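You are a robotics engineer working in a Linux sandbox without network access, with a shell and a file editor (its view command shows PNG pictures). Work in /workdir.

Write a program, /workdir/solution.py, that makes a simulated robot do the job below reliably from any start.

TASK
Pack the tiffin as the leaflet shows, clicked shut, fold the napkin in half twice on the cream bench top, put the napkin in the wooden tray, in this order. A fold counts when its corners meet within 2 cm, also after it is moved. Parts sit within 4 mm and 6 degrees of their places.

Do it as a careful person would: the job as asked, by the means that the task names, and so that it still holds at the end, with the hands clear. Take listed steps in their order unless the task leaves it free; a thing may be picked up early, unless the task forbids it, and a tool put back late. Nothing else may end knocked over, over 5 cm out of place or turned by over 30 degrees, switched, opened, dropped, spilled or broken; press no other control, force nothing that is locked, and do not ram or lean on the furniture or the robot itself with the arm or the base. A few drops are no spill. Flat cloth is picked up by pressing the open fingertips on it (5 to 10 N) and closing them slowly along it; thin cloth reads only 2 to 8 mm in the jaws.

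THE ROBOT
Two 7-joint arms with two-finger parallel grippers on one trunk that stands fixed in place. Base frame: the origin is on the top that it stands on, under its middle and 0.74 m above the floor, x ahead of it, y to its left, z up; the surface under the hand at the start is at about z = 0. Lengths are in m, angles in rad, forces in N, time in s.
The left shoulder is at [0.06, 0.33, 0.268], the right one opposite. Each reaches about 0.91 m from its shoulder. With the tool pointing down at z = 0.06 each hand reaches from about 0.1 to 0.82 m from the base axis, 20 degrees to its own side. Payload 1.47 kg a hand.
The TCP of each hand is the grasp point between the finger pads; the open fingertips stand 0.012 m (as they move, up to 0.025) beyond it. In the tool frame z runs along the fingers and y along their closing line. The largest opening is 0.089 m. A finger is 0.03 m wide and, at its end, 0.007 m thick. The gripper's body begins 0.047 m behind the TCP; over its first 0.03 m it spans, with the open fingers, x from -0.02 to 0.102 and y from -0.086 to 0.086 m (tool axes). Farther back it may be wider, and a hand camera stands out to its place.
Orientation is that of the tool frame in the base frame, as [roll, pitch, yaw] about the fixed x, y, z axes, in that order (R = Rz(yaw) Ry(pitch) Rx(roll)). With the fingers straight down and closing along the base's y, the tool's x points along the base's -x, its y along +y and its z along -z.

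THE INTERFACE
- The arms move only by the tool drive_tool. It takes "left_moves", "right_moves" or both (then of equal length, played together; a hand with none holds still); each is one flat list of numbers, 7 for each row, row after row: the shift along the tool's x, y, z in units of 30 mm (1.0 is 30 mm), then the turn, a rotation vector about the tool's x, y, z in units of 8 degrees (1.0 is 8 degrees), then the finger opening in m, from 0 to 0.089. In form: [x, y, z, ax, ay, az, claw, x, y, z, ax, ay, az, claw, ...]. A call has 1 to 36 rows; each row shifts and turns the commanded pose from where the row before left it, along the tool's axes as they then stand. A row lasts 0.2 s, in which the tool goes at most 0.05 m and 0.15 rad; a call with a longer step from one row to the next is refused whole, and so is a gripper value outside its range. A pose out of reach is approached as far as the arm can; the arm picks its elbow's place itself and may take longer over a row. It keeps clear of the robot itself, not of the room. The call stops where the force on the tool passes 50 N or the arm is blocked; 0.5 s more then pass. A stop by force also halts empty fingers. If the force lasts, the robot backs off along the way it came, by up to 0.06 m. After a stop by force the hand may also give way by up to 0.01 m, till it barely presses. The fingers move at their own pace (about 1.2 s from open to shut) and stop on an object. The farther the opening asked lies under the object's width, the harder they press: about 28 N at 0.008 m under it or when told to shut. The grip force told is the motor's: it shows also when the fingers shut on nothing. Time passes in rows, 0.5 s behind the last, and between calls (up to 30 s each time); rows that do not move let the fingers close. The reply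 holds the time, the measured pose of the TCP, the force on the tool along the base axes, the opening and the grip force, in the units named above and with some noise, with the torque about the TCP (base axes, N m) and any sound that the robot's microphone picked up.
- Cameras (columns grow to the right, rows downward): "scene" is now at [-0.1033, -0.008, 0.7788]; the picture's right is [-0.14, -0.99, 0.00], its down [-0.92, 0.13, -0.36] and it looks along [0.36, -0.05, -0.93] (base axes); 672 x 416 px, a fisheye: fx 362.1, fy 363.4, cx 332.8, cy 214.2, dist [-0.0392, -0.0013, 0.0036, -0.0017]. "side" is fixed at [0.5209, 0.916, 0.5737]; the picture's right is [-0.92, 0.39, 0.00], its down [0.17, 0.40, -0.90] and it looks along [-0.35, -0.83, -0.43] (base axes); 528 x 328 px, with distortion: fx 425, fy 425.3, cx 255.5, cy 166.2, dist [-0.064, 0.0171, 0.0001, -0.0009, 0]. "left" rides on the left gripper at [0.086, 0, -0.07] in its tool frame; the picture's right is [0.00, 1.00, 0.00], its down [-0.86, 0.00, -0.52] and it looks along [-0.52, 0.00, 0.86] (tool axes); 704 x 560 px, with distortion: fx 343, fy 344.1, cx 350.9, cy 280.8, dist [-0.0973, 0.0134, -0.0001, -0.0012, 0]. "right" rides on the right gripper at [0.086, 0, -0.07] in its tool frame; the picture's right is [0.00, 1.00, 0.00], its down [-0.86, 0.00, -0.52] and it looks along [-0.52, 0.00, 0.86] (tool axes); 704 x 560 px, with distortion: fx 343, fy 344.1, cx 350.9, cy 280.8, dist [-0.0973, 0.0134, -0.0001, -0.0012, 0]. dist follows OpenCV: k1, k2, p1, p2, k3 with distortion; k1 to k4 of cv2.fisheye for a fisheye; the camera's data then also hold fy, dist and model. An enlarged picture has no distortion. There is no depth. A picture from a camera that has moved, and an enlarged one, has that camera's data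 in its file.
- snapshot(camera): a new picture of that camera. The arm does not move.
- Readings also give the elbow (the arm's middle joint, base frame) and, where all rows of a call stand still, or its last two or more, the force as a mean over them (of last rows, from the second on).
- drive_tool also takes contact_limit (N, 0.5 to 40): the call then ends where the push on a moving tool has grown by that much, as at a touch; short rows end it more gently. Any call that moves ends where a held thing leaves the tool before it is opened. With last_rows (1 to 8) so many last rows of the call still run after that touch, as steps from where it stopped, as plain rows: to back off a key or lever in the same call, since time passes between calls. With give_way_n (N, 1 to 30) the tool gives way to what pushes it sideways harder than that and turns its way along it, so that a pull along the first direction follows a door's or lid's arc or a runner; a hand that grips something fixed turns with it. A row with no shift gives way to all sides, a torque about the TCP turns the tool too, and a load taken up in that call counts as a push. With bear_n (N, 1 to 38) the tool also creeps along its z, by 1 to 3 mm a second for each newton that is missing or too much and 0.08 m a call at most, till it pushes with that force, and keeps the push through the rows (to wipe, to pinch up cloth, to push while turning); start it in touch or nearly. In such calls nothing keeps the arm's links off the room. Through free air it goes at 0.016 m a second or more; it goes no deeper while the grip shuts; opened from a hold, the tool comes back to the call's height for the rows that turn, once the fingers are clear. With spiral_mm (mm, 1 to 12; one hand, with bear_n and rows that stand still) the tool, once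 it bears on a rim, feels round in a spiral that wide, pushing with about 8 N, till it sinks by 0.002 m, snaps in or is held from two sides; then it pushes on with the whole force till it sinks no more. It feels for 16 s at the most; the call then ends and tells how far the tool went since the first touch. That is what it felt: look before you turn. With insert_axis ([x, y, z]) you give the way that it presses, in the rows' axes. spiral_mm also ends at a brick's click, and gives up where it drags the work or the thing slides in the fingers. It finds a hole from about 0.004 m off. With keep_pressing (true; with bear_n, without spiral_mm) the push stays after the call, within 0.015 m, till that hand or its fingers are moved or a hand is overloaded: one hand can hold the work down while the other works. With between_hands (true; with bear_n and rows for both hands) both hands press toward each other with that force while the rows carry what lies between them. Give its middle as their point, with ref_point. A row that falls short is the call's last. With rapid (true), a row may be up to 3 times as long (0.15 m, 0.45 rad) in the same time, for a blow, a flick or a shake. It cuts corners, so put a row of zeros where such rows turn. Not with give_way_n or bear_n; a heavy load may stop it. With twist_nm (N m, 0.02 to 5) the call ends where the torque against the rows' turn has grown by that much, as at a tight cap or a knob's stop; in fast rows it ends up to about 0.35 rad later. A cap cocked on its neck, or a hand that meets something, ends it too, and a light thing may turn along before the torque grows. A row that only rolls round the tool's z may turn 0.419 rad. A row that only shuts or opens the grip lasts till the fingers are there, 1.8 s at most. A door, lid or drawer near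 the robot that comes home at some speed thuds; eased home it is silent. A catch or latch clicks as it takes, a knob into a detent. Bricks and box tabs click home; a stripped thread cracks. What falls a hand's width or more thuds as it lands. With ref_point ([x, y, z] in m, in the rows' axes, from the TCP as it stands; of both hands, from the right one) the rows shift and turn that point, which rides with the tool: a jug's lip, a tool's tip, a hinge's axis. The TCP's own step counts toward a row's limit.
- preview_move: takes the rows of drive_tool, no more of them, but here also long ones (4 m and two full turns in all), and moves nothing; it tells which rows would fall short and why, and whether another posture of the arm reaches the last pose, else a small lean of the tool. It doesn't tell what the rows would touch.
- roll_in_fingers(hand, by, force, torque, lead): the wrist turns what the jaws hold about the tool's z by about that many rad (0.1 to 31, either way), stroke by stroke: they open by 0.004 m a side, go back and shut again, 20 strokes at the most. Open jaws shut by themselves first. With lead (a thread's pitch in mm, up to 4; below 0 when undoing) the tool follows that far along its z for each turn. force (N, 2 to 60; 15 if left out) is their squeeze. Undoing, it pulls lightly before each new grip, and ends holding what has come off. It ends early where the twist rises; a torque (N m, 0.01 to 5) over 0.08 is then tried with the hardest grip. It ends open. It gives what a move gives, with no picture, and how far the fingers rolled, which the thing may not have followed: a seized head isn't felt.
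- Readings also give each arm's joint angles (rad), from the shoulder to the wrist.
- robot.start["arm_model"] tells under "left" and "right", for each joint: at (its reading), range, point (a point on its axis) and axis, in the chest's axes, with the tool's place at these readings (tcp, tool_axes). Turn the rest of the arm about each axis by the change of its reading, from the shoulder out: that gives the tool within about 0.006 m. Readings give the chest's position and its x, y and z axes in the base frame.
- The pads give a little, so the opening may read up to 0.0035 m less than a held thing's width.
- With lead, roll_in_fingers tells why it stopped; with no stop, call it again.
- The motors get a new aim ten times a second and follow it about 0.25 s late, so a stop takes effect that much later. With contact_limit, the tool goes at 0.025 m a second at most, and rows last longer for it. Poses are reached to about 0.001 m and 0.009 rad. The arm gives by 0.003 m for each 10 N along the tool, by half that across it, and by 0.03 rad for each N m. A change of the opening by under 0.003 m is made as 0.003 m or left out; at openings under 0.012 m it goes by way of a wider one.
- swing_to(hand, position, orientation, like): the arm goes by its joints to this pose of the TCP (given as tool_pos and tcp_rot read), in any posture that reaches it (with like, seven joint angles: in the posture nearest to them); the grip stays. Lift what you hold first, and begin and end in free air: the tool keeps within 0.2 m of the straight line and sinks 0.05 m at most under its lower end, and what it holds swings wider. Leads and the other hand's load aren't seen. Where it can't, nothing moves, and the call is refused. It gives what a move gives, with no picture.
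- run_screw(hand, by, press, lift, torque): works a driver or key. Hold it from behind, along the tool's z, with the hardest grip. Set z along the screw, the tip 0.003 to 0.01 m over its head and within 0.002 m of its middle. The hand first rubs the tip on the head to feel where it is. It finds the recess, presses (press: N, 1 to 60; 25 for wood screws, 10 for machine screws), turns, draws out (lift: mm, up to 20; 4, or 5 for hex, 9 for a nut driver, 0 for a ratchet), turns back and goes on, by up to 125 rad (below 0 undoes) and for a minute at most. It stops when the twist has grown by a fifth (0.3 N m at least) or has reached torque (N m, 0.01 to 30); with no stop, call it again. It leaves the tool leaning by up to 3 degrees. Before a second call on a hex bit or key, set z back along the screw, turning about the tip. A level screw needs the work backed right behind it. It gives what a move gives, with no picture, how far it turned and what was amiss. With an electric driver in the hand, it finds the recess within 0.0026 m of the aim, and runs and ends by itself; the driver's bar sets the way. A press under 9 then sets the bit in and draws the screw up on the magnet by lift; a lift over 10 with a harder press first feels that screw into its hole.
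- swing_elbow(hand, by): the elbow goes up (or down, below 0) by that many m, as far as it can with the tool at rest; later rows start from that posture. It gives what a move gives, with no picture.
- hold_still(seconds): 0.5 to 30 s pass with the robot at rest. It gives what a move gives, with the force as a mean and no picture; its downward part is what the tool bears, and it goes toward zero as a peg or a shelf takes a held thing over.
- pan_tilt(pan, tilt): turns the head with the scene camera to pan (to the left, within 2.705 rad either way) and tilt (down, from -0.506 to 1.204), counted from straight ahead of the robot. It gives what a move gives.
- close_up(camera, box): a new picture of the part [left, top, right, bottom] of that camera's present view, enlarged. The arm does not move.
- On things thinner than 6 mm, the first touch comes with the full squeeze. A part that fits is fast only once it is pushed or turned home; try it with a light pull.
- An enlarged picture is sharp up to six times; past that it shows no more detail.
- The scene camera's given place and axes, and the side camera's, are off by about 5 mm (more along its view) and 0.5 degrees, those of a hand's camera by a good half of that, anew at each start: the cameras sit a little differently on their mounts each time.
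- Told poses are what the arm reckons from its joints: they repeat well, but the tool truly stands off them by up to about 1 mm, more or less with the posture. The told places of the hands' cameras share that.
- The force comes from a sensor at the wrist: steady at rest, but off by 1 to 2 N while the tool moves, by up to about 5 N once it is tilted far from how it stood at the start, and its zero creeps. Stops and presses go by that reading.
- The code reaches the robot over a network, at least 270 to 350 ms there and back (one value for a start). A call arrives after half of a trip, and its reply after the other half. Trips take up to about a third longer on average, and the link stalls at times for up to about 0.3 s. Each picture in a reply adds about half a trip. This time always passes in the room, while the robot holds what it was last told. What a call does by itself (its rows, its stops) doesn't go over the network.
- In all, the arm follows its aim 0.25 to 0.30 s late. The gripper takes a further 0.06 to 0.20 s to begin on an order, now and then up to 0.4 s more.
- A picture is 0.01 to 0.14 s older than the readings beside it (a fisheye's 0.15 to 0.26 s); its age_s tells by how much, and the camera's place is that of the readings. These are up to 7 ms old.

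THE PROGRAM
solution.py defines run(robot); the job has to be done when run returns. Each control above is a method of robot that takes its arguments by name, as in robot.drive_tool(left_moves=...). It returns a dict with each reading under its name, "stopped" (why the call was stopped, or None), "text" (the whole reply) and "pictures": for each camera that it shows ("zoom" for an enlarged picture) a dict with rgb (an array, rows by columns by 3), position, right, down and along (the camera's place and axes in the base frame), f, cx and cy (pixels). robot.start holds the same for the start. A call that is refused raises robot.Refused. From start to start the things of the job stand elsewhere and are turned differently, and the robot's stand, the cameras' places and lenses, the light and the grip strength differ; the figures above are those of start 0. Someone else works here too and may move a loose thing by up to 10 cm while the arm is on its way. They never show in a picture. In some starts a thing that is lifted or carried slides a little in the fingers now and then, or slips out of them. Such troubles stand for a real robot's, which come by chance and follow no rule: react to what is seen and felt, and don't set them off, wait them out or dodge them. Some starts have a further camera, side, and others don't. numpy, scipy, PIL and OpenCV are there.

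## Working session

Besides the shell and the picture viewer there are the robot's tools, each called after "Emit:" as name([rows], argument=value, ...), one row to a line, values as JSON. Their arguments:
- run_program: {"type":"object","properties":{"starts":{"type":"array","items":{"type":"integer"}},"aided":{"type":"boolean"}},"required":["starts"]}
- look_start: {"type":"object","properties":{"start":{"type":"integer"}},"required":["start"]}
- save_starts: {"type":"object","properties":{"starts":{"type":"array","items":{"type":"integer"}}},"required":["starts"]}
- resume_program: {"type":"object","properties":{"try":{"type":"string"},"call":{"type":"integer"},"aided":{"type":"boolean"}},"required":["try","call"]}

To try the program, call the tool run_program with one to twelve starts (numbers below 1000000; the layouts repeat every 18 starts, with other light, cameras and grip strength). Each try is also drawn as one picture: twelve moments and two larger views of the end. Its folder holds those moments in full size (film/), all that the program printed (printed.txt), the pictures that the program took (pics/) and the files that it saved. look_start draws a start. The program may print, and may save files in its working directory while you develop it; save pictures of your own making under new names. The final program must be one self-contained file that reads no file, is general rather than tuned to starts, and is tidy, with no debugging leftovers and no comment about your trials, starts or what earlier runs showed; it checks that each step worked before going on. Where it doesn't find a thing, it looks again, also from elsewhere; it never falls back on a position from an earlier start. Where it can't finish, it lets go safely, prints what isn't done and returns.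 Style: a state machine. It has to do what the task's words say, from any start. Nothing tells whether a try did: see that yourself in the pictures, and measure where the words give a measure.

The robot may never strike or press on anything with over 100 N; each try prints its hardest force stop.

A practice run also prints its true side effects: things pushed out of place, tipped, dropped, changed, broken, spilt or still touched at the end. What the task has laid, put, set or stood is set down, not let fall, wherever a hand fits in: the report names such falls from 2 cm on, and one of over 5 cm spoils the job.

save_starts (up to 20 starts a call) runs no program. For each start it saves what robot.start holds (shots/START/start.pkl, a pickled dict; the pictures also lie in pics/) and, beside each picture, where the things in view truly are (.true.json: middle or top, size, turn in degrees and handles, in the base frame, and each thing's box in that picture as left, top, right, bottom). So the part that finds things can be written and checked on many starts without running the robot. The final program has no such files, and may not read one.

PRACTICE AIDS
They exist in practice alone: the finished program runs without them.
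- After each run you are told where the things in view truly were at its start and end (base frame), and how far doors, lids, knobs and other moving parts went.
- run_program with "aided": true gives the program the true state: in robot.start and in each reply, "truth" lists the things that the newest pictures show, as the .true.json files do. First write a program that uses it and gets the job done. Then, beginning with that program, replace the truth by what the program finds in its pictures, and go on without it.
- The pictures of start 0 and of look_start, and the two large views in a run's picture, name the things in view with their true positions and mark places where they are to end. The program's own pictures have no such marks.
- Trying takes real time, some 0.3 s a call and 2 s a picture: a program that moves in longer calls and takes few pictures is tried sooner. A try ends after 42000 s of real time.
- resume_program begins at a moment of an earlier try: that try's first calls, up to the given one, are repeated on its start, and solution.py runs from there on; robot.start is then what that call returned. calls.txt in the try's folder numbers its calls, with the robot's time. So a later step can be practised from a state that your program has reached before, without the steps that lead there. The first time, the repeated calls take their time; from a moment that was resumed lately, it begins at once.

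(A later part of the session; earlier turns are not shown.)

```bash
cd /workdir && cat src/50_scout.py src/42_things.py
```

```text
# ------------------------------------------------- keeping track of things

class Scout:
    """Finds the things, remembers where they are and tells the room about them."""

    def __init__(self, mover, eyes):
        self.mover, self.eyes, self.room = mover, eyes, mover.room
        self.carrier = None
        self.places, self.seated = {}, {}

    def record(self, part, frame):
        self.places[part.name], self.room.tubes[part.name] = frame, part.tubes(frame)

    def forget(self, part):
        self.places.pop(part.name, None)
        self.room.tubes.pop(part.name, None)

    def record_carrier(self, frame):
        own = [(0.008 * Z, 0.058), (SALT_RING + 0.012 * Z, 0.023), (SLOT + SLOT_TOP * Z, 0.012)]
        own += [(post + POST_TOP * Z, POST_RADIUS) for post in POSTS]
        self.carrier, self.room.tubes['carrier'] = frame, [tube(apply(frame, top), radius) for top, radius in own]
        for name, seat in self.seated.items():
            self.room.tubes['carrier'] += NAMED[name].tubes(frame @ seat)

    def stack(self):
        return max((part.seat[2] + part.height for part in PARTS[:3] if part.name in self.seated), default=0.0)

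    def outline(self, eye):
        """The carrier's outline as it is packed by now."""
        shown = [NAMED[name] for name in ('salt lid', 'handle') if name in self.seated]
        return np.vstack([carrier_shape(eye, self.stack(), HANDLE not in shown)]
                         + [part.shape(eye - part.seat) + [*part.seat, 0, 0, 0, 0] for part in shown])

    def survey(self, attempt):
        """Finds the board, the tray, the leaflet and the carrier; each attempt looks from elsewhere."""
        mover, room, aside = self.mover, self.room, 0.06 * attempt * (-1) ** attempt
        if not attempt:
            mover.drive({arm: [raised(arm.aim, 0.1)] for arm in mover.arms})
        mover.rest(mover.right)
        mover.travel(mover.left, shift(abs(aside) * (Z * 0.3 - X)) @ REST['left'])
        mover.call('pan_tilt', pan=2 * aside, tilt=1.1)
        views = [self.eyes.look(camera) for camera in ('scene', 'left', 'right')]
        found = {'board': find_slab(views, board_shape, 'board', BOARD_HALF, BOARD_TOP),
                 'tray': find_slab(views, tray_shape, 'wood', (TRAY_HALF, TRAY_HALF), TRAY_TOP),
                 'leaflet': find_leaflet(views)}
        self.note('survey', [round(float(merit), 2) for _, merit in found.values()])
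        for name, (sighting, merit) in found.items():
            if merit < 0.2:
                raise Setback(f'the {name} is not to be seen')
            fit(views[1:], [sighting], 0.005)
            setattr(room, name, sighting.pose)
        room.front = apply(room.leaflet, LEAFLET_LENGTH * np.sin(LEAFLET_LEAN) * X)[0] + 0.02
        room.right = min(-0.44, room.tray[1, 3] - 0.18)
        self.seek_carrier(views, (0.1, room.tray[1, 3]), (room.leaflet[0, 3], room.board[1, 3]))

    def refit(self, name, shape, views):
        """Sets the place of the board, the tray or the leaflet right. Tells whether the pictures show it."""
        sighting, merit = best_fit(views, [Sighting(shape, getattr(self.room, name))], 0.018, step=0.002)
        self.note('refit', name, mm(place_of(sighting.pose - getattr(self.room, name))), round(float(merit), 2))
        if merit > 0.4:
            setattr(self.room, name, sighting.pose)
        return merit > 0.4

    def seek_carrier(self, views, low, high):
        sighting, merit = find_carrier(views, self.room, self.outline, self.stack(), low, high)
        self.note('carrier', round(float(merit), 2))
        if merit < (0.2 if len(views) > 1 else 0.3):
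            raise Setback('the carrier is not to be seen')
        self.record_carrier(sighting.pose)

    def find_tray(self, arm):
        """Measures the tray anew, and looks for it all around if it has been moved."""
        view = self.eyes.look_at(arm, place_of(self.room.tray), 0.25, 0.4)
        if not self.refit('tray', tray_shape, [view]):
            sighting, merit = find_slab([view], tray_shape, 'wood', (TRAY_HALF, TRAY_HALF), TRAY_TOP)
            if merit < 0.2:
                raise Setback('the tray is not to be seen')
            self.room.tray = sighting.pose

    def covered(self, cloth):
        """The points of the carrier's footprint that lie under the cloth."""
        points = apply(self.carrier, FOOTPRINT)
        return points[cloth.query(points[:, :2])[0] < 0.003]

    def sight_carrier(self):
        return Sighting(self.outline, self.carrier, STANDING)

    def find_carrier_again(self, arm):
        """Looks for the carrier far around its last place, and then closely."""
        middle = place_of(self.carrier)
        for reach, distance in ((0.17, 0.4), (0.03, 0.3)):
            view = self.eyes.look_at(arm, middle + 0.04 * Z, reach + 0.09, distance, yaw=yaw_of(arm.pose) + 0.7)
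            self.seek_carrier([view], middle - reach - 0.07, middle + reach + 0.07)
            middle = place_of(self.carrier)

    def calibrate(self, arm, yaws):
        """Learns how the hand's camera sits on its mount, from pictures of the carrier from several sides."""
        views = [self.eyes.look_at(arm, place_of(self.carrier) + 0.05 * Z, 0.11, distance, lean * DEG, yaw * DEG)
                 for yaw, distance, lean in zip(yaws, (0.26, 0.33, 0.26), (25, 8, 25))]
        alone = [best_fit([view], self.sight_carrier().fan(6), 0.016)[0] for view in views]
        effects = np.vstack([np.c_[np.eye(2), -view.carrier[:2, :2]] for view in views])
        rough = np.linalg.lstsq(effects, np.ravel([one.pose[:2, 3] for one in alone]), rcond=0.05)[0]
        turns = [yaw_of(inverse(self.carrier) @ one.pose) for one in alone]
        sighting, mount = alone[1], self.eyes.mounts[arm.name] + [*rough[2:], 0, 0, 0, 0]
        sighting.pose = upright((*rough[:2], self.carrier[2, 3]), yaw_of(self.carrier) + np.median(turns))
        for reach in (0.006, 0.004, 0.0025):
            mount = fit(views, [sighting], reach, mount)
        self.note('mount', mm(rough[2:]), mm(mount), [round(float(sighting.score([view])), 2) for view in views])
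        if min(sighting.score([view]) for view in views) < 0.4:
            raise Setback('the pictures of the carrier do not agree')
        self.eyes.mounts[arm.name] = mount
        self.record_carrier(sighting.pose)

    def match(self, part, views, frames, reach, spread=None, expected=True):
        """The part's pose near one of these, if the pictures show it there. Glare may hide its colour."""
        def colours(guess):
            return colour_share(views, guess.pose, part.patches)

        guesses = [Sighting(part.shape, frame, spread or (part.spread if frame[2, 2] > 0.999 else part.tilted))
                   for frame in frames]
        sighting, merit = best_fit(views, guesses, reach, colours, max(0.001, reach / 8))
        self.last = sighting and (round(float(merit - colours(sighting)), 2), round(float(colours(sighting)), 2))
        if not sighting:
            return None
        coloured, outlined = colours(sighting), merit - colours(sighting)
        shown = outlined > 0.42 and coloured > (0.15 if expected else 0.55) or expected and outlined > 0.8
        return sighting.pose if shown else None

    def search(self, parts, first=None, turned=0.0):
        """Looks for these loose parts from ever more places, around the given point first."""
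        arm, views = self.mover.left, []
        board, carrier = place_of(self.room.board), place_of(self.carrier)
        first = board - 0.05 * X if first is None else first
        stations = [(first, -70), (first, 20), (first, 90), (carrier, 60),
                    (carrier, -60), (board * [0.5, 1, 1], 0), (carrier * [0.5, 1, 1], 0), (board + 0.12 * Y, -120)]
        for i, (point, yaw) in enumerate(stations):
            self.eyes.aim(arm, point, 0.4, 18 * DEG, yaw * DEG + turned)
            views.append(self.eyes.look(arm.name))
            if i == 2:
                self.refit('board', board_shape, views)
            low, high = np.maximum(point - 0.33, BENCH[0]), np.minimum(point + 0.33, BENCH[1])
            for part in parts if i >= 2 else ():
                if part.name not in self.places:
                    frames = [frame for frame in part.guesses(views[-3:], self.room, low, high)
                              if self.room.free_top(place_of(frame), ['board', 'tray']) > 0.004]
                    frame = self.match(part, views[-3:], frames, 0.01, expected=False)
                    self.note('find', part, frame, self.last)
                    if frame is not None:
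                        self.record(part, frame)
            if all(part.name in self.places for part in parts):
                return
        raise Setback(f'the {next(part.name for part in parts if part.name not in self.places)} is not to be seen')

    def find_spoon(self):
        """Looks for the spoon in the holder, which stands in one of two corners of the board."""
        for aside, side in product((130, 60, 200), (0, np.pi)):
            holder = self.room.board @ turn(Z, side) @ shift(HOLDER)
            frames = [holder @ turn(Z, yaw) for yaw in (0, np.pi)]
            self.room.tubes['spoon'] = SPOON.tubes(holder)
            view = self.eyes.look_at(self.mover.left, apply(holder, 0.06 * Z), 0.07, 0.25, 35 * DEG,
                                     yaw_of(holder) + aside * DEG)
            frame = self.match(SPOON, [view], frames, 0.014)
            self.note('find', SPOON, frame, self.last)
            if frame is not None:
                return self.record(SPOON, frame)
        raise Setback('the spoon is not to be seen')

    def picture_of(self, arm, part, frame):
        balls = moved_balls(frame, part.balls)
        middle = balls[:, :3].mean(0)
        return self.eyes.close_up(arm.name, middle, (norm(balls[:, :3] - middle) + balls[:, 3]).max() + 0.02)

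    def confirm(self, arm, part):
        """Makes sure that the part still stands where it was seen, and measures it anew."""
        old = self.places[part.name]
        frame = self.match(part, [self.picture_of(arm, part, old)], [old], 0.008)
        self.note('confirm', part, frame, self.last)
        if frame is None:
            self.forget(part)
            raise Setback(f'the {part.name} is no longer where it was')
        self.record(part, frame)
        return frame

    def check_carrier(self, arm):
        """Measures the carrier anew. Tells whether it still stands about where it did."""
        view = self.eyes.close_up(arm.name, place_of(self.carrier) + 0.06 * Z, 0.115)
        sighting, merit = best_fit([view], self.sight_carrier().fan(4), 0.006)
        self.note('check', sighting.pose, round(float(merit), 2))
        if merit > 0.35:
            self.record_carrier(sighting.pose)
        return merit > 0.35

    def sight_slot(self, arm):
        """Sets the carrier's place right by a close look at the spoon's slot."""
        view = self.eyes.close_up(arm.name, apply(self.carrier, SLOT + SLOT_TOP * Z), 0.025)
        guess = Sighting(slot_shape, self.carrier, STANDING[:5] + (1e-5,))
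        sighting, merit = best_fit([view], [guess], 0.003, step=0.0005)
        self.note('check', sighting.pose, round(float(merit), 2), np.round(1000 * place_of(sighting.pose - self.carrier), 1))
        if merit > 0.45:
            self.record_carrier(sighting.pose)

    def pickle_astray(self, arm):
        """The pickle lid's pose, and the step from there to the middle of the red tin and the carrier."""
        self.check_carrier(arm)
        red, lid = NAMED['red tin'], NAMED['pickle lid']
        home = self.carrier @ shift(red.seat)
        view = self.picture_of(arm, red, home)
        rim, merit = best_fit([view], [Sighting(red.shape, home, STANDING)], 0.008, step=0.001)
        frame = self.match(lid, [view], [self.carrier @ shift(lid.seat)], 0.008)
        self.note('confirm', red, rim.pose, round(float(merit), 2)); self.note('confirm', lid, frame, self.last)
        if frame is None:
            raise Setback('the pickle pot is not to be seen in the red tin')
        return frame, place_of(blend(home, rim.pose, 0.7 * (merit > 0.42)) - frame) * [1, 1, 0]

    def check_seat(self, arm, part, seat, felt):
        """Tells whether the part is seen in this seat, and was felt to go home. If it is only near, that is noted."""
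        self.forget(part)
        if part is SPOON:
            self.eyes.aim(arm, apply(self.carrier, SLOT + 0.06 * Z), 0.27, 35 * DEG, yaw_of(self.carrier))
        if not self.check_carrier(arm):
            self.find_carrier_again(arm)
        home, spread = self.carrier @ seat, STANDING if part is HANDLE else part.loose
        frame = self.match(part, [self.picture_of(arm, part, home)], [home], 0.008, spread)
        self.note('seat', part, frame, self.last, None if frame is None else (mm(place_of(inverse(home) @ frame)), round(np.arccos(min(frame[2, 2], 1)) / DEG)))
        if frame is None:
            return False
        allowed = {'handle': 0.006, 'pickle pot': 0.007, 'pickle lid': 0.005}.get(part.name, 0.004)
        if not felt or apart(frame, self.carrier @ shift(part.seat)) > allowed or frame[2, 2] < np.cos(6 * DEG):
            self.seated.pop(part.base if part.is_lid and not felt else None, None)
            self.record_carrier(self.carrier)
            self.record(part, frame)
            return False
        self.seated[part.name] = seat if part is HANDLE else inverse(self.carrier) @ frame
        self.record_carrier(self.carrier)
        return True


# ------------------------------------------------------ the tiffin's parts
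# Each has its outline, patches of colour and balls in its own frame, and knows where to guess it in pictures.

@dataclass
class Hold:
    """Ways to hold a part: tool poses in its frame with their merits, and what the jaws read on it."""
    grasps: np.ndarray
    merits: np.ndarray
    width: float
    slack: float = 0.018
    entry: tuple = (0, 0, 0)    # how far from its place on the part the hand comes down


@dataclass(eq=False)
class Part:
    """A round part: its size and colours, where its foot belongs in the carrier, and how it is held."""
    name: str
    radius: float
    height: float
    wall: str
    top: str
    seat: np.ndarray
    tips: np.ndarray    # the middle of the fingertips that hold it
    width: float        # what the jaws read on it
    base: str = None    # the part that it is lined up with, if not the carrier
    spread, tilted = STANDING, (0.005, 0.005, 0.001, 0.06, 0.06, 1e-5)
    loose = (0.003, 0.003, 0.001, 0.03, 0.03, 1e-5)
    symmetry, beside = ROUND, None

    @property
    def is_lid(self):
        return self.name.endswith('lid')

    clicks = is_lid

    @property
    def nests(self):
        return self.radius == TIN_RADIUS

    @property
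    def balls(self):
        size = min(self.height / 2, 0.008)
        around = (self.radius - size) * towards(np.linspace(0, 2 * np.pi, int(3 * self.radius / size)))
        layers = [around + z * Z for z in np.linspace(size, self.height - size, int(self.height / size / 1.5))]
        core = min(self.height / 2, self.radius)
        return np.vstack([balls_at(np.vstack(layers), size), [0, 0, core, core]])

    def tubes(self, frame):
        hollow = self.radius - 0.003 if self.tips[1] else -1
        return [tube(apply(frame, self.height * Z), self.radius, hollow)]

    def shape(self, eye):
        if self.is_lid:
            return can(eye, self.radius, 0 * Z, self.height, 0.0014)
        if self.name != 'cover':
            return can(eye, self.radius, 0.0016 * Z, self.height - 0.0016)
        return np.vstack([circle(self.radius, 0.006 * Z), can(eye, self.width / 2, 0.02 * Z, 0.006)])

    def patches(self, eye):
        around = towards(heading(eye) + np.linspace(-0.6, 0.6, 7))
        wall = np.vstack([self.radius * around + share * self.height * Z for share in (0.4, 0.65)])
        top = self.height * Z + self.radius * np.vstack([share * around for share in (-0.2, 0.2, 0.6)])
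        shows_wall = self.wall and norm(eye[:2]) - self.radius > 0.2 * eye[2]
        return [(top, self.top), (wall, self.wall)][:1 + bool(shows_wall)]

    def guesses(self, views, room, low, high):
        rim = BOARD_TOP / 2 + (0.006 if self.name == 'cover' else self.height)
        middles = distinct([middle for view in views
                            for middle in find_circles(view, low, high, rim, [self.radius], 7)])
        return [frame for middle in middles for frame in room.stances(middle, self.radius)]

    def hold(self):
        """A tin by its rim, the others across their middle."""
        sides, pitches = ((0, np.pi), (0,)) if self.tips[1] else ((0,), (0, -10, 10, -20))
        yaw, side, pitch = choices(ROUND, sides, np.array(pitches) * DEG)
        grasps = turn(Z, yaw) @ shift(self.tips) @ pointing(side, pitch)
        return Hold(by_tips(grasps, self.width), -0.03 * abs(pitch), self.width)


class Handle:
    """The origin lies in the middle of the bar's underside; x runs along the bar and z into the loop."""
    name, seat, base, is_lid, clicks, nests = 'handle', POST_SHOULDER * Z, None, False, True, False
    spread = tilted = 0.005, 0.005, 0.002, 0.06, 0.06, 0.05
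    loose = 0.003, 0.003, 0.003, 0.08, 0.05, 0.05
    symmetry, beside = np.array([0, np.pi]), None
    bend = towards(np.linspace(0, np.pi / 2, 5))[:, :2] * 0.01 + (LOOP_HALF - 0.01, LOOP_TOP - 0.01)
    half = np.vstack([(LOOP_HALF, 0.018), (LOOP_HALF, 0.022), bend, np.c_[[0.02, 0.014, 0.008, 0.003], [LOOP_TOP] * 4]])
    loop = np.insert(np.vstack([half, half[::-1] * [-1, 1]]), 1, 0, axis=1)
    balls = np.vstack([balls_at(vector(np.linspace(-0.053, 0.053, 12), 0, BAR_HALF[2]), 0.009),
                       balls_at(loop, LOOP_RADIUS)])

    def tubes(self, frame):
        return [tube(ball[:3] + ball[3] * Z, ball[3], height=0.03)
                for ball in moved_balls(frame, self.balls[[0, 2, 4, 7, 9, 11, 13, 16, 19, 22, 25, 28, 31]])]

    def shape(self, eye):
        return np.vstack([block(eye, BAR_HALF[2] * Z, BAR_HALF), rod(eye, self.loop, LOOP_RADIUS)])

    def patches(self, eye):
        return [(self.balls[:12, :3], 'black'), (self.loop, 'black')]

    def guesses(self, views, room, low, high):
        """Lying or standing, also with one end on the board."""
        def pattern(x, y):
            beyond = np.maximum(abs(x) - BAR_HALF[0], abs(y) - 0.007)
            return np.where(beyond < 0, 1.0, -1.0) * ((beyond < 0) | (beyond > 0.012))

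        for view in views:
            for _, bar in find_pattern(*colour_map(view, 'black', low, high, 0.014, 0.002), pattern, 0.085,
                                       np.arange(0, 180, 5) * DEG, 2):
                for frame, posture, aside in product((bar, bar @ turn(Z, np.pi)), (LYING, np.eye(4)), (0, 0.01)):
                    ends = np.array([room.on_ground(apply(frame, (end * BAR_HALF[0], aside, 0))) for end in (-1, 1)])
                    slope = turn(Y, (ends[0, 2] - ends[1, 2]) / (2 * BAR_HALF[0]))
                    yield upright(ends.mean(0), yaw_of(frame)) @ slope @ posture

    def hold(self):
        """Standing, by the top of its loop, with the fingertips just over the bar."""
        grasps = shift(0.013 * Z) @ pointing(self.symmetry)
        return Hold(by_tips(grasps, 2 * LOOP_RADIUS), np.zeros(2), 2 * LOOP_RADIUS, 0.022)

    def by_end(self):
        """Lying, by one end of its bar."""
        end, side, lean = choices((1, -1), (0, np.pi), np.arange(-45, 46, 15) * DEG)
        tips = vector(end * 0.056, 0.0095 * abs(np.sin(lean)) - 0.0045, BAR_HALF[2])
        grasps = shift(tips) @ turn(X, -np.pi / 2) @ pointing(side, lean)
        return Hold(by_tips(grasps, 2 * BAR_HALF[2]), -0.015 * abs(lean), 2 * BAR_HALF[2], 0.016)

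    def by_legs(self):
        """Lying, across both legs of its loop, with the camera on the loop's side."""
        pitch, width = np.array([90, 84]) * DEG, 2 * (LOOP_HALF + LOOP_RADIUS)
        grasps = shift(0.028 * Z) @ pointing(-np.pi / 2, pitch) @ shift(0.004 * Z)
        return Hold(by_tips(grasps, width), np.array([0, -0.005]), width, OPEN - width, 0.005 * Z)


class Tiffin(Handle):
    """The closed tiffin, known and held by its handle."""
    name = 'carrier'

    def tubes(self, frame):
        return super().tubes(frame) + [tube(place_of(frame), 0.058)]


class Spoon:
    """The origin is the end of the stem; z runs to the bowl and x into its dome."""
    name, seat, base, is_lid, clicks, nests = 'spoon', SLOT + 0.004 * Z, None, False, False, False
    spread = 0.005, 0.005, 0.0003, 0.01, 0.01, 0.2
    loose = tilted = 0.003, 0.003, 0.001, 0.05, 0.05, 0.05
    symmetry, beside = np.array([np.pi]), vector(-0.04, 0, 0.044)
    balls = np.vstack([balls_at(np.outer(np.arange(0.006, 0.08, 0.01), Z), 0.006), [0, 0, BOWL[2], 0.0135]])

    def tubes(self, frame):
        return [tube(apply(frame, 0.032 * Z), 0.015), tube(apply(frame, BOWL + 0.014 * Z), 0.014)]

    def shape(self, eye):
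        rise, angles = np.linspace(0.036, 0.078, 15), np.linspace(0, 2 * np.pi, 33)
        ray = unit((eye - BOWL) / BOWL_SIZE)
        aside = unit(np.cross(ray, Z))
        contour = BOWL_SIZE * (np.outer(np.cos(angles), aside) + np.outer(np.sin(angles), np.cross(ray, aside)))
        dome = lines(BOWL + contour, np.gradient(contour, axis=0))[contour[:, 0] > 0]
        rim = BOWL_SIZE * vector(0, np.cos(angles), np.sin(angles))
        rim = lines(BOWL + rim, np.gradient(rim, axis=0))[(eye[0] < 0) | (rim @ ray > 0)]
        stem = [lines(vector(-0.0011 * side * np.sign(eye[0] * eye[1]), side * (0.0065 - 0.019 * rise), rise), Z)
                for side in (1, -1)]
        return np.vstack([dome, rim, *stem])

    def patches(self, eye):
        return [(BOWL + 0.004 * np.array([X, X + Y, X - Y, X + Z, X - Z]), 'steel')]

    def hold(self):
        """By the flats of its stem, from the side."""
        yaw, pitch = choices((np.pi / 2, -np.pi / 2), np.array([55, 45, 65]) * DEG)
        grasps = shift(0.057 * Z) @ pointing(yaw, pitch) @ shift(0.009 * Z)
        return Hold(by_tips(grasps, 0), -0.01 * abs(pitch - 55 * DEG), 0.002, 0.016)


def tin(colour, top, level):
    return Part(colour + ' tin', TIN_RADIUS, 0.04, colour, top, (0.005 + level * TIN_PITCH) * Z,
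                vector(0, 0.0405, 0.025), 0.006)


HANDLE, TIFFIN, SPOON = Handle(), Tiffin(), Spoon()
PARTS = [tin('yellow', 'yellow', 0), tin('green', 'pale', 1), tin('red', 'pale', 2),
         Part('salt pot', 0.018, 0.036, 'blue', 'pale', SALT_RING + 0.004 * Z, 0.02 * Z, 0.036),
         Part('pickle pot', 0.018, 0.025, None, 'red', 0.081 * Z, 0.011 * Z, 0.0345, 'red tin'),
         Part('salt lid', 0.021, 0.013, None, 'blue', SALT_RING + 0.031 * Z, 0.003 * Z, 0.0416, 'salt pot'),
         Part('pickle lid', 0.021, 0.013, None, 'orange', 0.097 * Z, 0.003 * Z, 0.0416, 'pickle pot'),
         Part('cover', TIN_RADIUS, 0.026, None, 'pale', 0.113 * Z, 0.016 * Z, 0.0192), HANDLE, SPOON]
NAMED = {part.name: part for part in PARTS}
```

```bash
cd /workdir && cat src/10_base.py src/40_find.py src/35_eyes.py src/25_shapes.py
```

```text
"""Packs the tiffin, folds the napkin twice and puts it in the tray.

Every thing is found in the robot's own pictures by fitting a model of its
outline. Arm moves are planned against a model of the robot and of what was
seen. The job is a state machine; each state checks its result before the
next one starts. Lengths are in m, angles in rad, poses are 4 x 4 matrices.
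"""
from contextlib import suppress
from dataclasses import dataclass, replace
from functools import cached_property, partial
from itertools import islice, product

import cv2
import numpy as np
from scipy.spatial import KDTree
from scipy.spatial.transform import Rotation

DEG = np.pi / 180
X, Y, Z = np.eye(3)


class Setback(Exception):
    """A step did not work out and may be tried again."""


class FellShort(Setback):
    """An arm did not get to where it was sent."""


class Cramped(Setback):
    """There is no room to do it where the things stand."""


class Slipped(Setback):
    """The held thing is no longer in the fingers."""


# ---------------------------------------------------------------- geometry
# These functions take single values or whole arrays of them.

def norm(vectors):
    return np.sqrt(np.einsum('...i,...i', vectors, vectors))


def unit(vectors):
    return vectors / (norm(vectors)[..., None] + 1e-12)


def vector(x, y, z=0.0):
    return np.stack(np.broadcast_arrays(x, y, z), -1).astype(float)


def towards(yaw):
    return vector(np.cos(yaw), np.sin(yaw))


def heading(direction):
    return np.arctan2(direction[..., 1], direction[..., 0])


def wrap(angle):
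    return (angle + np.pi) % (2 * np.pi) - np.pi


def shift(offset):
    offset = np.asarray(offset, float)
    frame = np.tile(np.eye(4), offset.shape[:-1] + (1, 1))
    frame[..., :offset.shape[-1], 3] = offset
    return frame


def turn(axis, angle):
    cross = np.zeros(np.shape(axis)[:-1] + (4, 4))
    cross[..., [2, 0, 1], [1, 2, 0]], cross[..., [1, 2, 0], [2, 0, 1]] = axis, -axis
    angle = np.asarray(angle)[..., None, None]
    return np.eye(4) + np.sin(angle) * cross + (1 - np.cos(angle)) * (cross @ cross)


def spin(rotation_vector):
    return turn(unit(rotation_vector), norm(rotation_vector))


def spin_of(frame):
    return Rotation.from_matrix(frame[..., :3, :3].reshape(-1, 3, 3)).as_rotvec().reshape(frame.shape[:-2] + (3,))


def pose(position, axes):
    frame = shift(position)
    frame[:3, :3] = axes
    return frame


def upright(position, yaw):
    return shift(position) @ turn(Z, yaw)


def place_of(frame):
    return frame[..., :3, 3].copy()


def yaw_of(frame):
    return heading(frame[..., :3, 0])


def turn_of(frame):
    return shift(-place_of(frame)) @ frame


def inverse(frame):
    return turn_of(frame).swapaxes(-1, -2) @ shift(-place_of(frame))


def apply(frame, points):
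    points = np.asarray(points, float) @ frame[..., :3, :3].swapaxes(-1, -2)
    return points + (place_of(frame)[..., None, :] if points.ndim == frame.ndim else place_of(frame))


def raised(frame, height):
    return shift(vector(0, 0, height)) @ frame


def apart(first, second):
    return norm(place_of(first) - place_of(second))


def blend(first, last, share):
    step = inverse(first) @ last
    return first @ shift(share * place_of(step)) @ spin(share * spin_of(step))


def pointing(yaw, pitch=0.0):
    """Fingers down, camera on the yaw side; with pitch the fingers lean to that side."""
    return turn(Z, yaw) @ turn(X, np.pi) @ turn(Y, pitch)


def finger_length(width):
    """How far the fingertips stand beyond the TCP at this opening."""
    return 0.0255 - 2.6 * (width - 0.018) ** 2


def by_tips(frame, width):
    """The tool pose that has the middle of its fingertips in this frame."""
    return frame @ shift(vector(0, 0, -finger_length(width)))


# ---------------------------------------------------------- finding things

BENCH = vector(0.02, -0.75), vector(0.7, 0.75)
ROUND = np.arange(-180, 180, 15) * DEG


def best_fit(views, guesses, reach, merit=lambda sighting: 0.0, step=0.0012, keep=4):
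    """Slides each guess to where it fits, refines the likeliest, and gives the best with its merit."""
    merits = np.array([guess.scan(views, reach, step) + merit(guess) for guess in guesses])
    likely = [guesses[i] for i in np.argsort(-merits)[:keep]]
    for guess in likely:
        fit(views, [guess], 2.5 * step)
    return max(((guess, guess.score(views) + merit(guess)) for guess in likely), key=lambda found: found[1],
               default=(None, 0.0))


def colour_map(view, name, low, high, height, pitch):
    """A grid, and on it 1 where the picture has this colour, 0 where not and 0.4 where it shows nothing."""
    grid = level_grid(low, high, height, pitch)
    image, seen = view.flattened(grid)
    return np.where(seen, has_colour(image, view.white, name), 0.4), grid


def colour_share(views, frame, patches):
    """The share of a thing's patches, given in its own frame for each eye, that shows the right colour."""
    shares = []
    for view in views:
        for points, colour in patches(apply(inverse(frame), view.eye)):
            points = apply(frame, points)
            hits = has_colour(view.colours(points), view.white, colour)[view.sees(points)]
            shares += [min(1.0, 1.4 * hits.mean())] if len(hits) else []
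    return np.mean(shares or 0.0)


def distinct(points):
    return [point for i, point in enumerate(points) if all(norm(point - other) > 0.008 for other in points[:i])]


def find_slab(views, shape, colour, half, height):
    """The board or the tray: a rectangle of one colour."""
    def pattern(x, y):
        beyond = np.maximum(abs(x) - half[0], abs(y) - half[1])
        return np.where(beyond < 0, 1.0, -1.0) * (abs(beyond) < 0.03)

    face = [(level_grid(-np.array(half), half, height, 0.01).reshape(-1, 3), colour)]
    guesses = [Sighting(shape, raised(frame, -height)) for view in views
               for _, frame in find_pattern(*colour_map(view, colour, *BENCH, height, 0.005), pattern, 0.26,
                                            np.arange(-90, 90, 4) * DEG)]
    return best_fit(views, guesses, 0.012, lambda guess: colour_share(views, guess.pose, lambda eye: face) - 1, 0.003)


def find_leaflet(views):
    guesses = []
    for view, yaw in product(views, np.arange(-24, 25, 4) * DEG):
        guesses.append(Sighting(leaflet_shape, upright((0.5, 0), yaw)))
        shifts = level_grid((-0.14, -0.4), (0.14, 0.4), 0, 0.006).reshape(-1, 3)
        guesses[-1].pose = shift(shifts[guesses[-1].scores([view], shifts, 0.003).argmax()]) @ guesses[-1].pose
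    return best_fit(views, guesses, 0.009, step=0.003)


def find_carrier(views, room, shape, stack, low, high):
    rings = (stack, [TIN_RADIUS]) if stack else (0.006, [0.058, 0.045, 0.0405])
    middles = distinct([middle for view in views for middle in find_circles(view, low, high, *rings, 25)
                        if room.free_top(middle, ['carrier', 'board'][:1 + bool(stack)]) > 0.02])
    guesses = [Sighting(shape, upright(room.on_ground(middle), yaw), STANDING)
               for middle, yaw in product(middles[:12], np.arange(0, 360, 10) * DEG)]
    likely = sorted(guesses, key=lambda guess: -guess.scan(views, 0.006, 0.002))[:8]
    mouth = [(SLOT + vector(0, np.linspace(-0.004, 0.004, 5), SLOT_TOP), 'black')]
    return best_fit(views, [turned for guess in likely for turned in guess.fan(4)], 0.004,
                    lambda guess: 0.1 * colour_share(views, guess.pose, lambda eye: mouth), keep=6)

def bench_colour(view):
    """The colour of the brighter, nearly colourless half of the picture."""
    colours = view.rgb[::4, ::4].reshape(-1, 3).astype(float)
    colours = colours[colours.min(1) > 0.6 * colours.max(1)]
    return np.median(colours[colours.sum(1) >= np.median(colours.sum(1))], axis=0)


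class Eyes:
    """Takes pictures, and knows how each camera sits on its mount and tints what it sees."""

    def __init__(self, mover):
        self.mover = mover
        self.mounts = {name: np.zeros(6) for name in ('left', 'right', 'scene')}
        self.whites = {}
        self.plain = {name: self.view(name, mover.robot.start['pictures'][name]) for name in ('left', 'right')}

    def carrier(self, camera):
        return {'left': self.mover.left.pose, 'right': self.mover.right.pose, 'scene': np.eye(4)}[camera]

    def view(self, camera, picture):
        arms = self.mover.left, self.mover.right
        cover = [MAST[:3]] + [arm.body()[:-len(arm.load) or None] for arm in arms]
        load = np.vstack([moved_balls(arm.pose, arm.load) for arm in arms])
        view = View(picture, self.carrier(camera), self.mounts[camera], np.vstack(cover), load)
        if camera not in self.whites:
            self.whites[camera] = bench_colour(view)
        view.white = self.whites[camera]
        return view

    def look(self, camera):
        self.plain[camera] = self.view(camera, self.mover.call('snapshot', camera=camera)['pictures'][camera])
        return self.plain[camera]

    def close_up(self, camera, point, radius):
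        """An enlarged picture of the ball around this point."""
        plain = self.plain[camera]
        point = apply(plain.carrier @ inverse(self.carrier(camera)), point)
        size = np.array(plain.rgb.shape[1::-1])
        half = np.clip(radius * plain.scale(point), 45, size.min() / 2 - 1)
        middle = np.clip(plain.project(point), half, size - half)
        box = [int(value) for value in (*(middle - half), *(middle + half))]
        return self.view(camera, self.mover.call('close_up', camera=camera, box=box)['pictures']['zoom'])

    def aim(self, arm, point, distance=0.3, lean=10 * DEG, yaw=None):
        """Brings the hand's camera over the point, and the other arm out of the way."""
        self.mover.rest(self.mover.other(arm))
        yaw = yaw_of(arm.pose) if yaw is None else yaw
        farther, aside = choices((0, 0.06, 0.12), np.arange(-180, 180, 20) * DEG)
        goals = viewing(point, yaw + aside, distance + farther, lean)
        gaps, postures = self.mover.plan(arm, [goals], arm.opening)
        ranked = np.argsort(0.01 * abs(aside) + 0.2 * farther - np.minimum(gaps, 0.02))
        for best in ranked[gaps[ranked] > 0][:12:3]:
            with suppress(Setback):
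                return self.mover.travel(arm, goals[best], postures[best])
        raise Setback('the camera cannot get there')

    def look_at(self, arm, point, radius, *manner, **more):
        self.aim(arm, point, *manner, **more)
        return self.close_up(arm.name, point, radius)


# ------------------------------------------------------ the things' shapes

LEAFLET_HALF, LEAFLET_LENGTH, LEAFLET_LEAN, LEAFLET_TOP = 0.21, 0.3, 30 * DEG, 0.266
TRAY_HALF, TRAY_WALL, TRAY_TOP, TRAY_FLOOR = 0.113, 0.008, 0.022, 0.005
BOARD_HALF, BOARD_TOP = np.array([0.17, 0.125]), 0.009
POSTS, POST_RADIUS, POST_SHOULDER, POST_TOP = vector([0.0507, -0.0507], 0), 0.0048, 0.142, 0.153
SALT_RING, SLOT, SLOT_TOP = vector(0, -0.0785), vector(0.0744, 0), 0.035
FOOTPRINT = np.vstack([circle(0.058, 0 * Z), circle(0.023, SALT_RING), circle(0.012, SLOT)])[:, :3]
TIN_RADIUS, TIN_PITCH = 0.043, 0.036
BAR_HALF, LOOP_HALF, LOOP_TOP, LOOP_RADIUS = np.array([0.061, 0.009, 0.0058]), 0.035, 0.036, 0.0044
LYING = shift(0.01 * Z) @ turn(X, 99 * DEG)
BOWL, BOWL_SIZE, HOLDER = 0.093 * Z, np.array([0.0104, 0.0135, 0.0135]), vector(-0.1475, 0.095, 0.013)
STANDING = 0.005, 0.005, 1e-5, 1e-5, 1e-5, 0.05

# Hue (middle and spread, degrees), then the ranges of saturation and brightness, beside the bench's white.
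COLOURS = {'yellow': (42, 14, 0.45, 1, 0.1, 9), 'green': (110, 54, 0.25, 1, 0.05, 9), 'red': (3, 22, 0.3, 1, 0.1, 9),
           'blue': (218, 24, 0.22, 1, 0.05, 9), 'orange': (22, 12, 0.3, 1, 0.3, 9), 'pale': (0, 180, 0, 0.22, 0.3, 9),
           'black': (0, 180, 0, 1, 0, 0.4), 'steel': (0, 180, 0, 0.4, 0.25, 9),
           'board': (50, 8, 0.28, 0.75, 0.4, 9), 'wood': (31, 9, 0.33, 0.72, 0.25, 9)}


def has_colour(colours, white, name):
    hue, spread, dull, vivid, dark, bright = COLOURS[name]
    hsv = cv2.cvtColor((colours / white).astype(np.float32).reshape(-1, 1, 3), cv2.COLOR_RGB2HSV)
    h, s, v = np.moveaxis(hsv.reshape(colours.shape), -1, 0)
    return (abs(wrap((h - hue) * DEG)) <= spread * DEG) & (s >= dull) & (s <= vivid) & (v >= dark) & (v <= bright)


def leaflet_shape(eye):
    """The sheet's edges and its printed frame; the origin is the middle of its foot, x runs behind it."""
    up = vector(np.sin(LEAFLET_LEAN), 0, np.cos(LEAFLET_LEAN))
    rows = [lines(np.outer(np.linspace(-0.2, 0.2, 30), Y) + rise * up, Y) for rise in (0, 0.097, 0.1845, 0.2715, 0.3)]
    columns = [lines(np.outer(np.linspace(low, 0.27, 20), up) + aside * Y, up)
               for aside, low in ((-0.21, 0.01), (-0.101, 0.1), (0, 0.1), (0.101, 0.01), (0.21, 0.01))]
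    return np.vstack(rows + columns) + [0, 0, 0.004, 0, 0, 0, 0]


def straight_sides(half_x, half_y, height):
    outline = rectangle(height * Z, half_x, half_y, 40)
    return outline[(abs(outline[:, 0]) < half_x - 0.02) | (abs(outline[:, 1]) < half_y - 0.02)]


def board_shape(eye):
    return straight_sides(*BOARD_HALF, BOARD_TOP)


def tray_shape(eye):
    return straight_sides(TRAY_HALF, TRAY_HALF, TRAY_TOP)


def slot_shape(eye):
    return np.vstack([rectangle(SLOT + SLOT_TOP * Z, *size) for size in ((0.0055, 0.011, 5), (0.0017, 0.007, 4))])


def carrier_shape(eye, stack=0.0, bare_posts=True):
    """The carrier, with tins up to this height. These have some play, and so they count less."""
    found = [circle(0.058, 0.004 * Z), circle(0.023, SALT_RING + 0.011 * Z, 0.4 if stack else 1), slot_shape(eye)]
    for post in POSTS:
        flanks = rod(eye, post + np.outer(np.linspace(0.015, POST_SHOULDER - 0.003, 25), Z), POST_RADIUS)
        flanks[:, 6] = np.clip(4 * norm((eye - post)[:2]) / eye[2] - 0.2, 0, 1)
        found += [flanks, circle(0.0018, post + POST_TOP * Z)]
        found += [circle(POST_RADIUS, post + POST_SHOULDER * Z, 1.5)] * bare_posts
    if stack:
        return np.vstack([unscreened(eye, np.vstack(found), TIN_RADIUS, 0 * Z, stack),
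                          can(eye, TIN_RADIUS, 0.008 * Z, stack - 0.008) * [1, 1, 1, 1, 1, 1, 0.4]])
    found += [circle(0.045, 0.007 * Z), circle(0.0405, 0.007 * Z), circle(0.0194, SALT_RING + 0.011 * Z)]
    return np.vstack(found)
```

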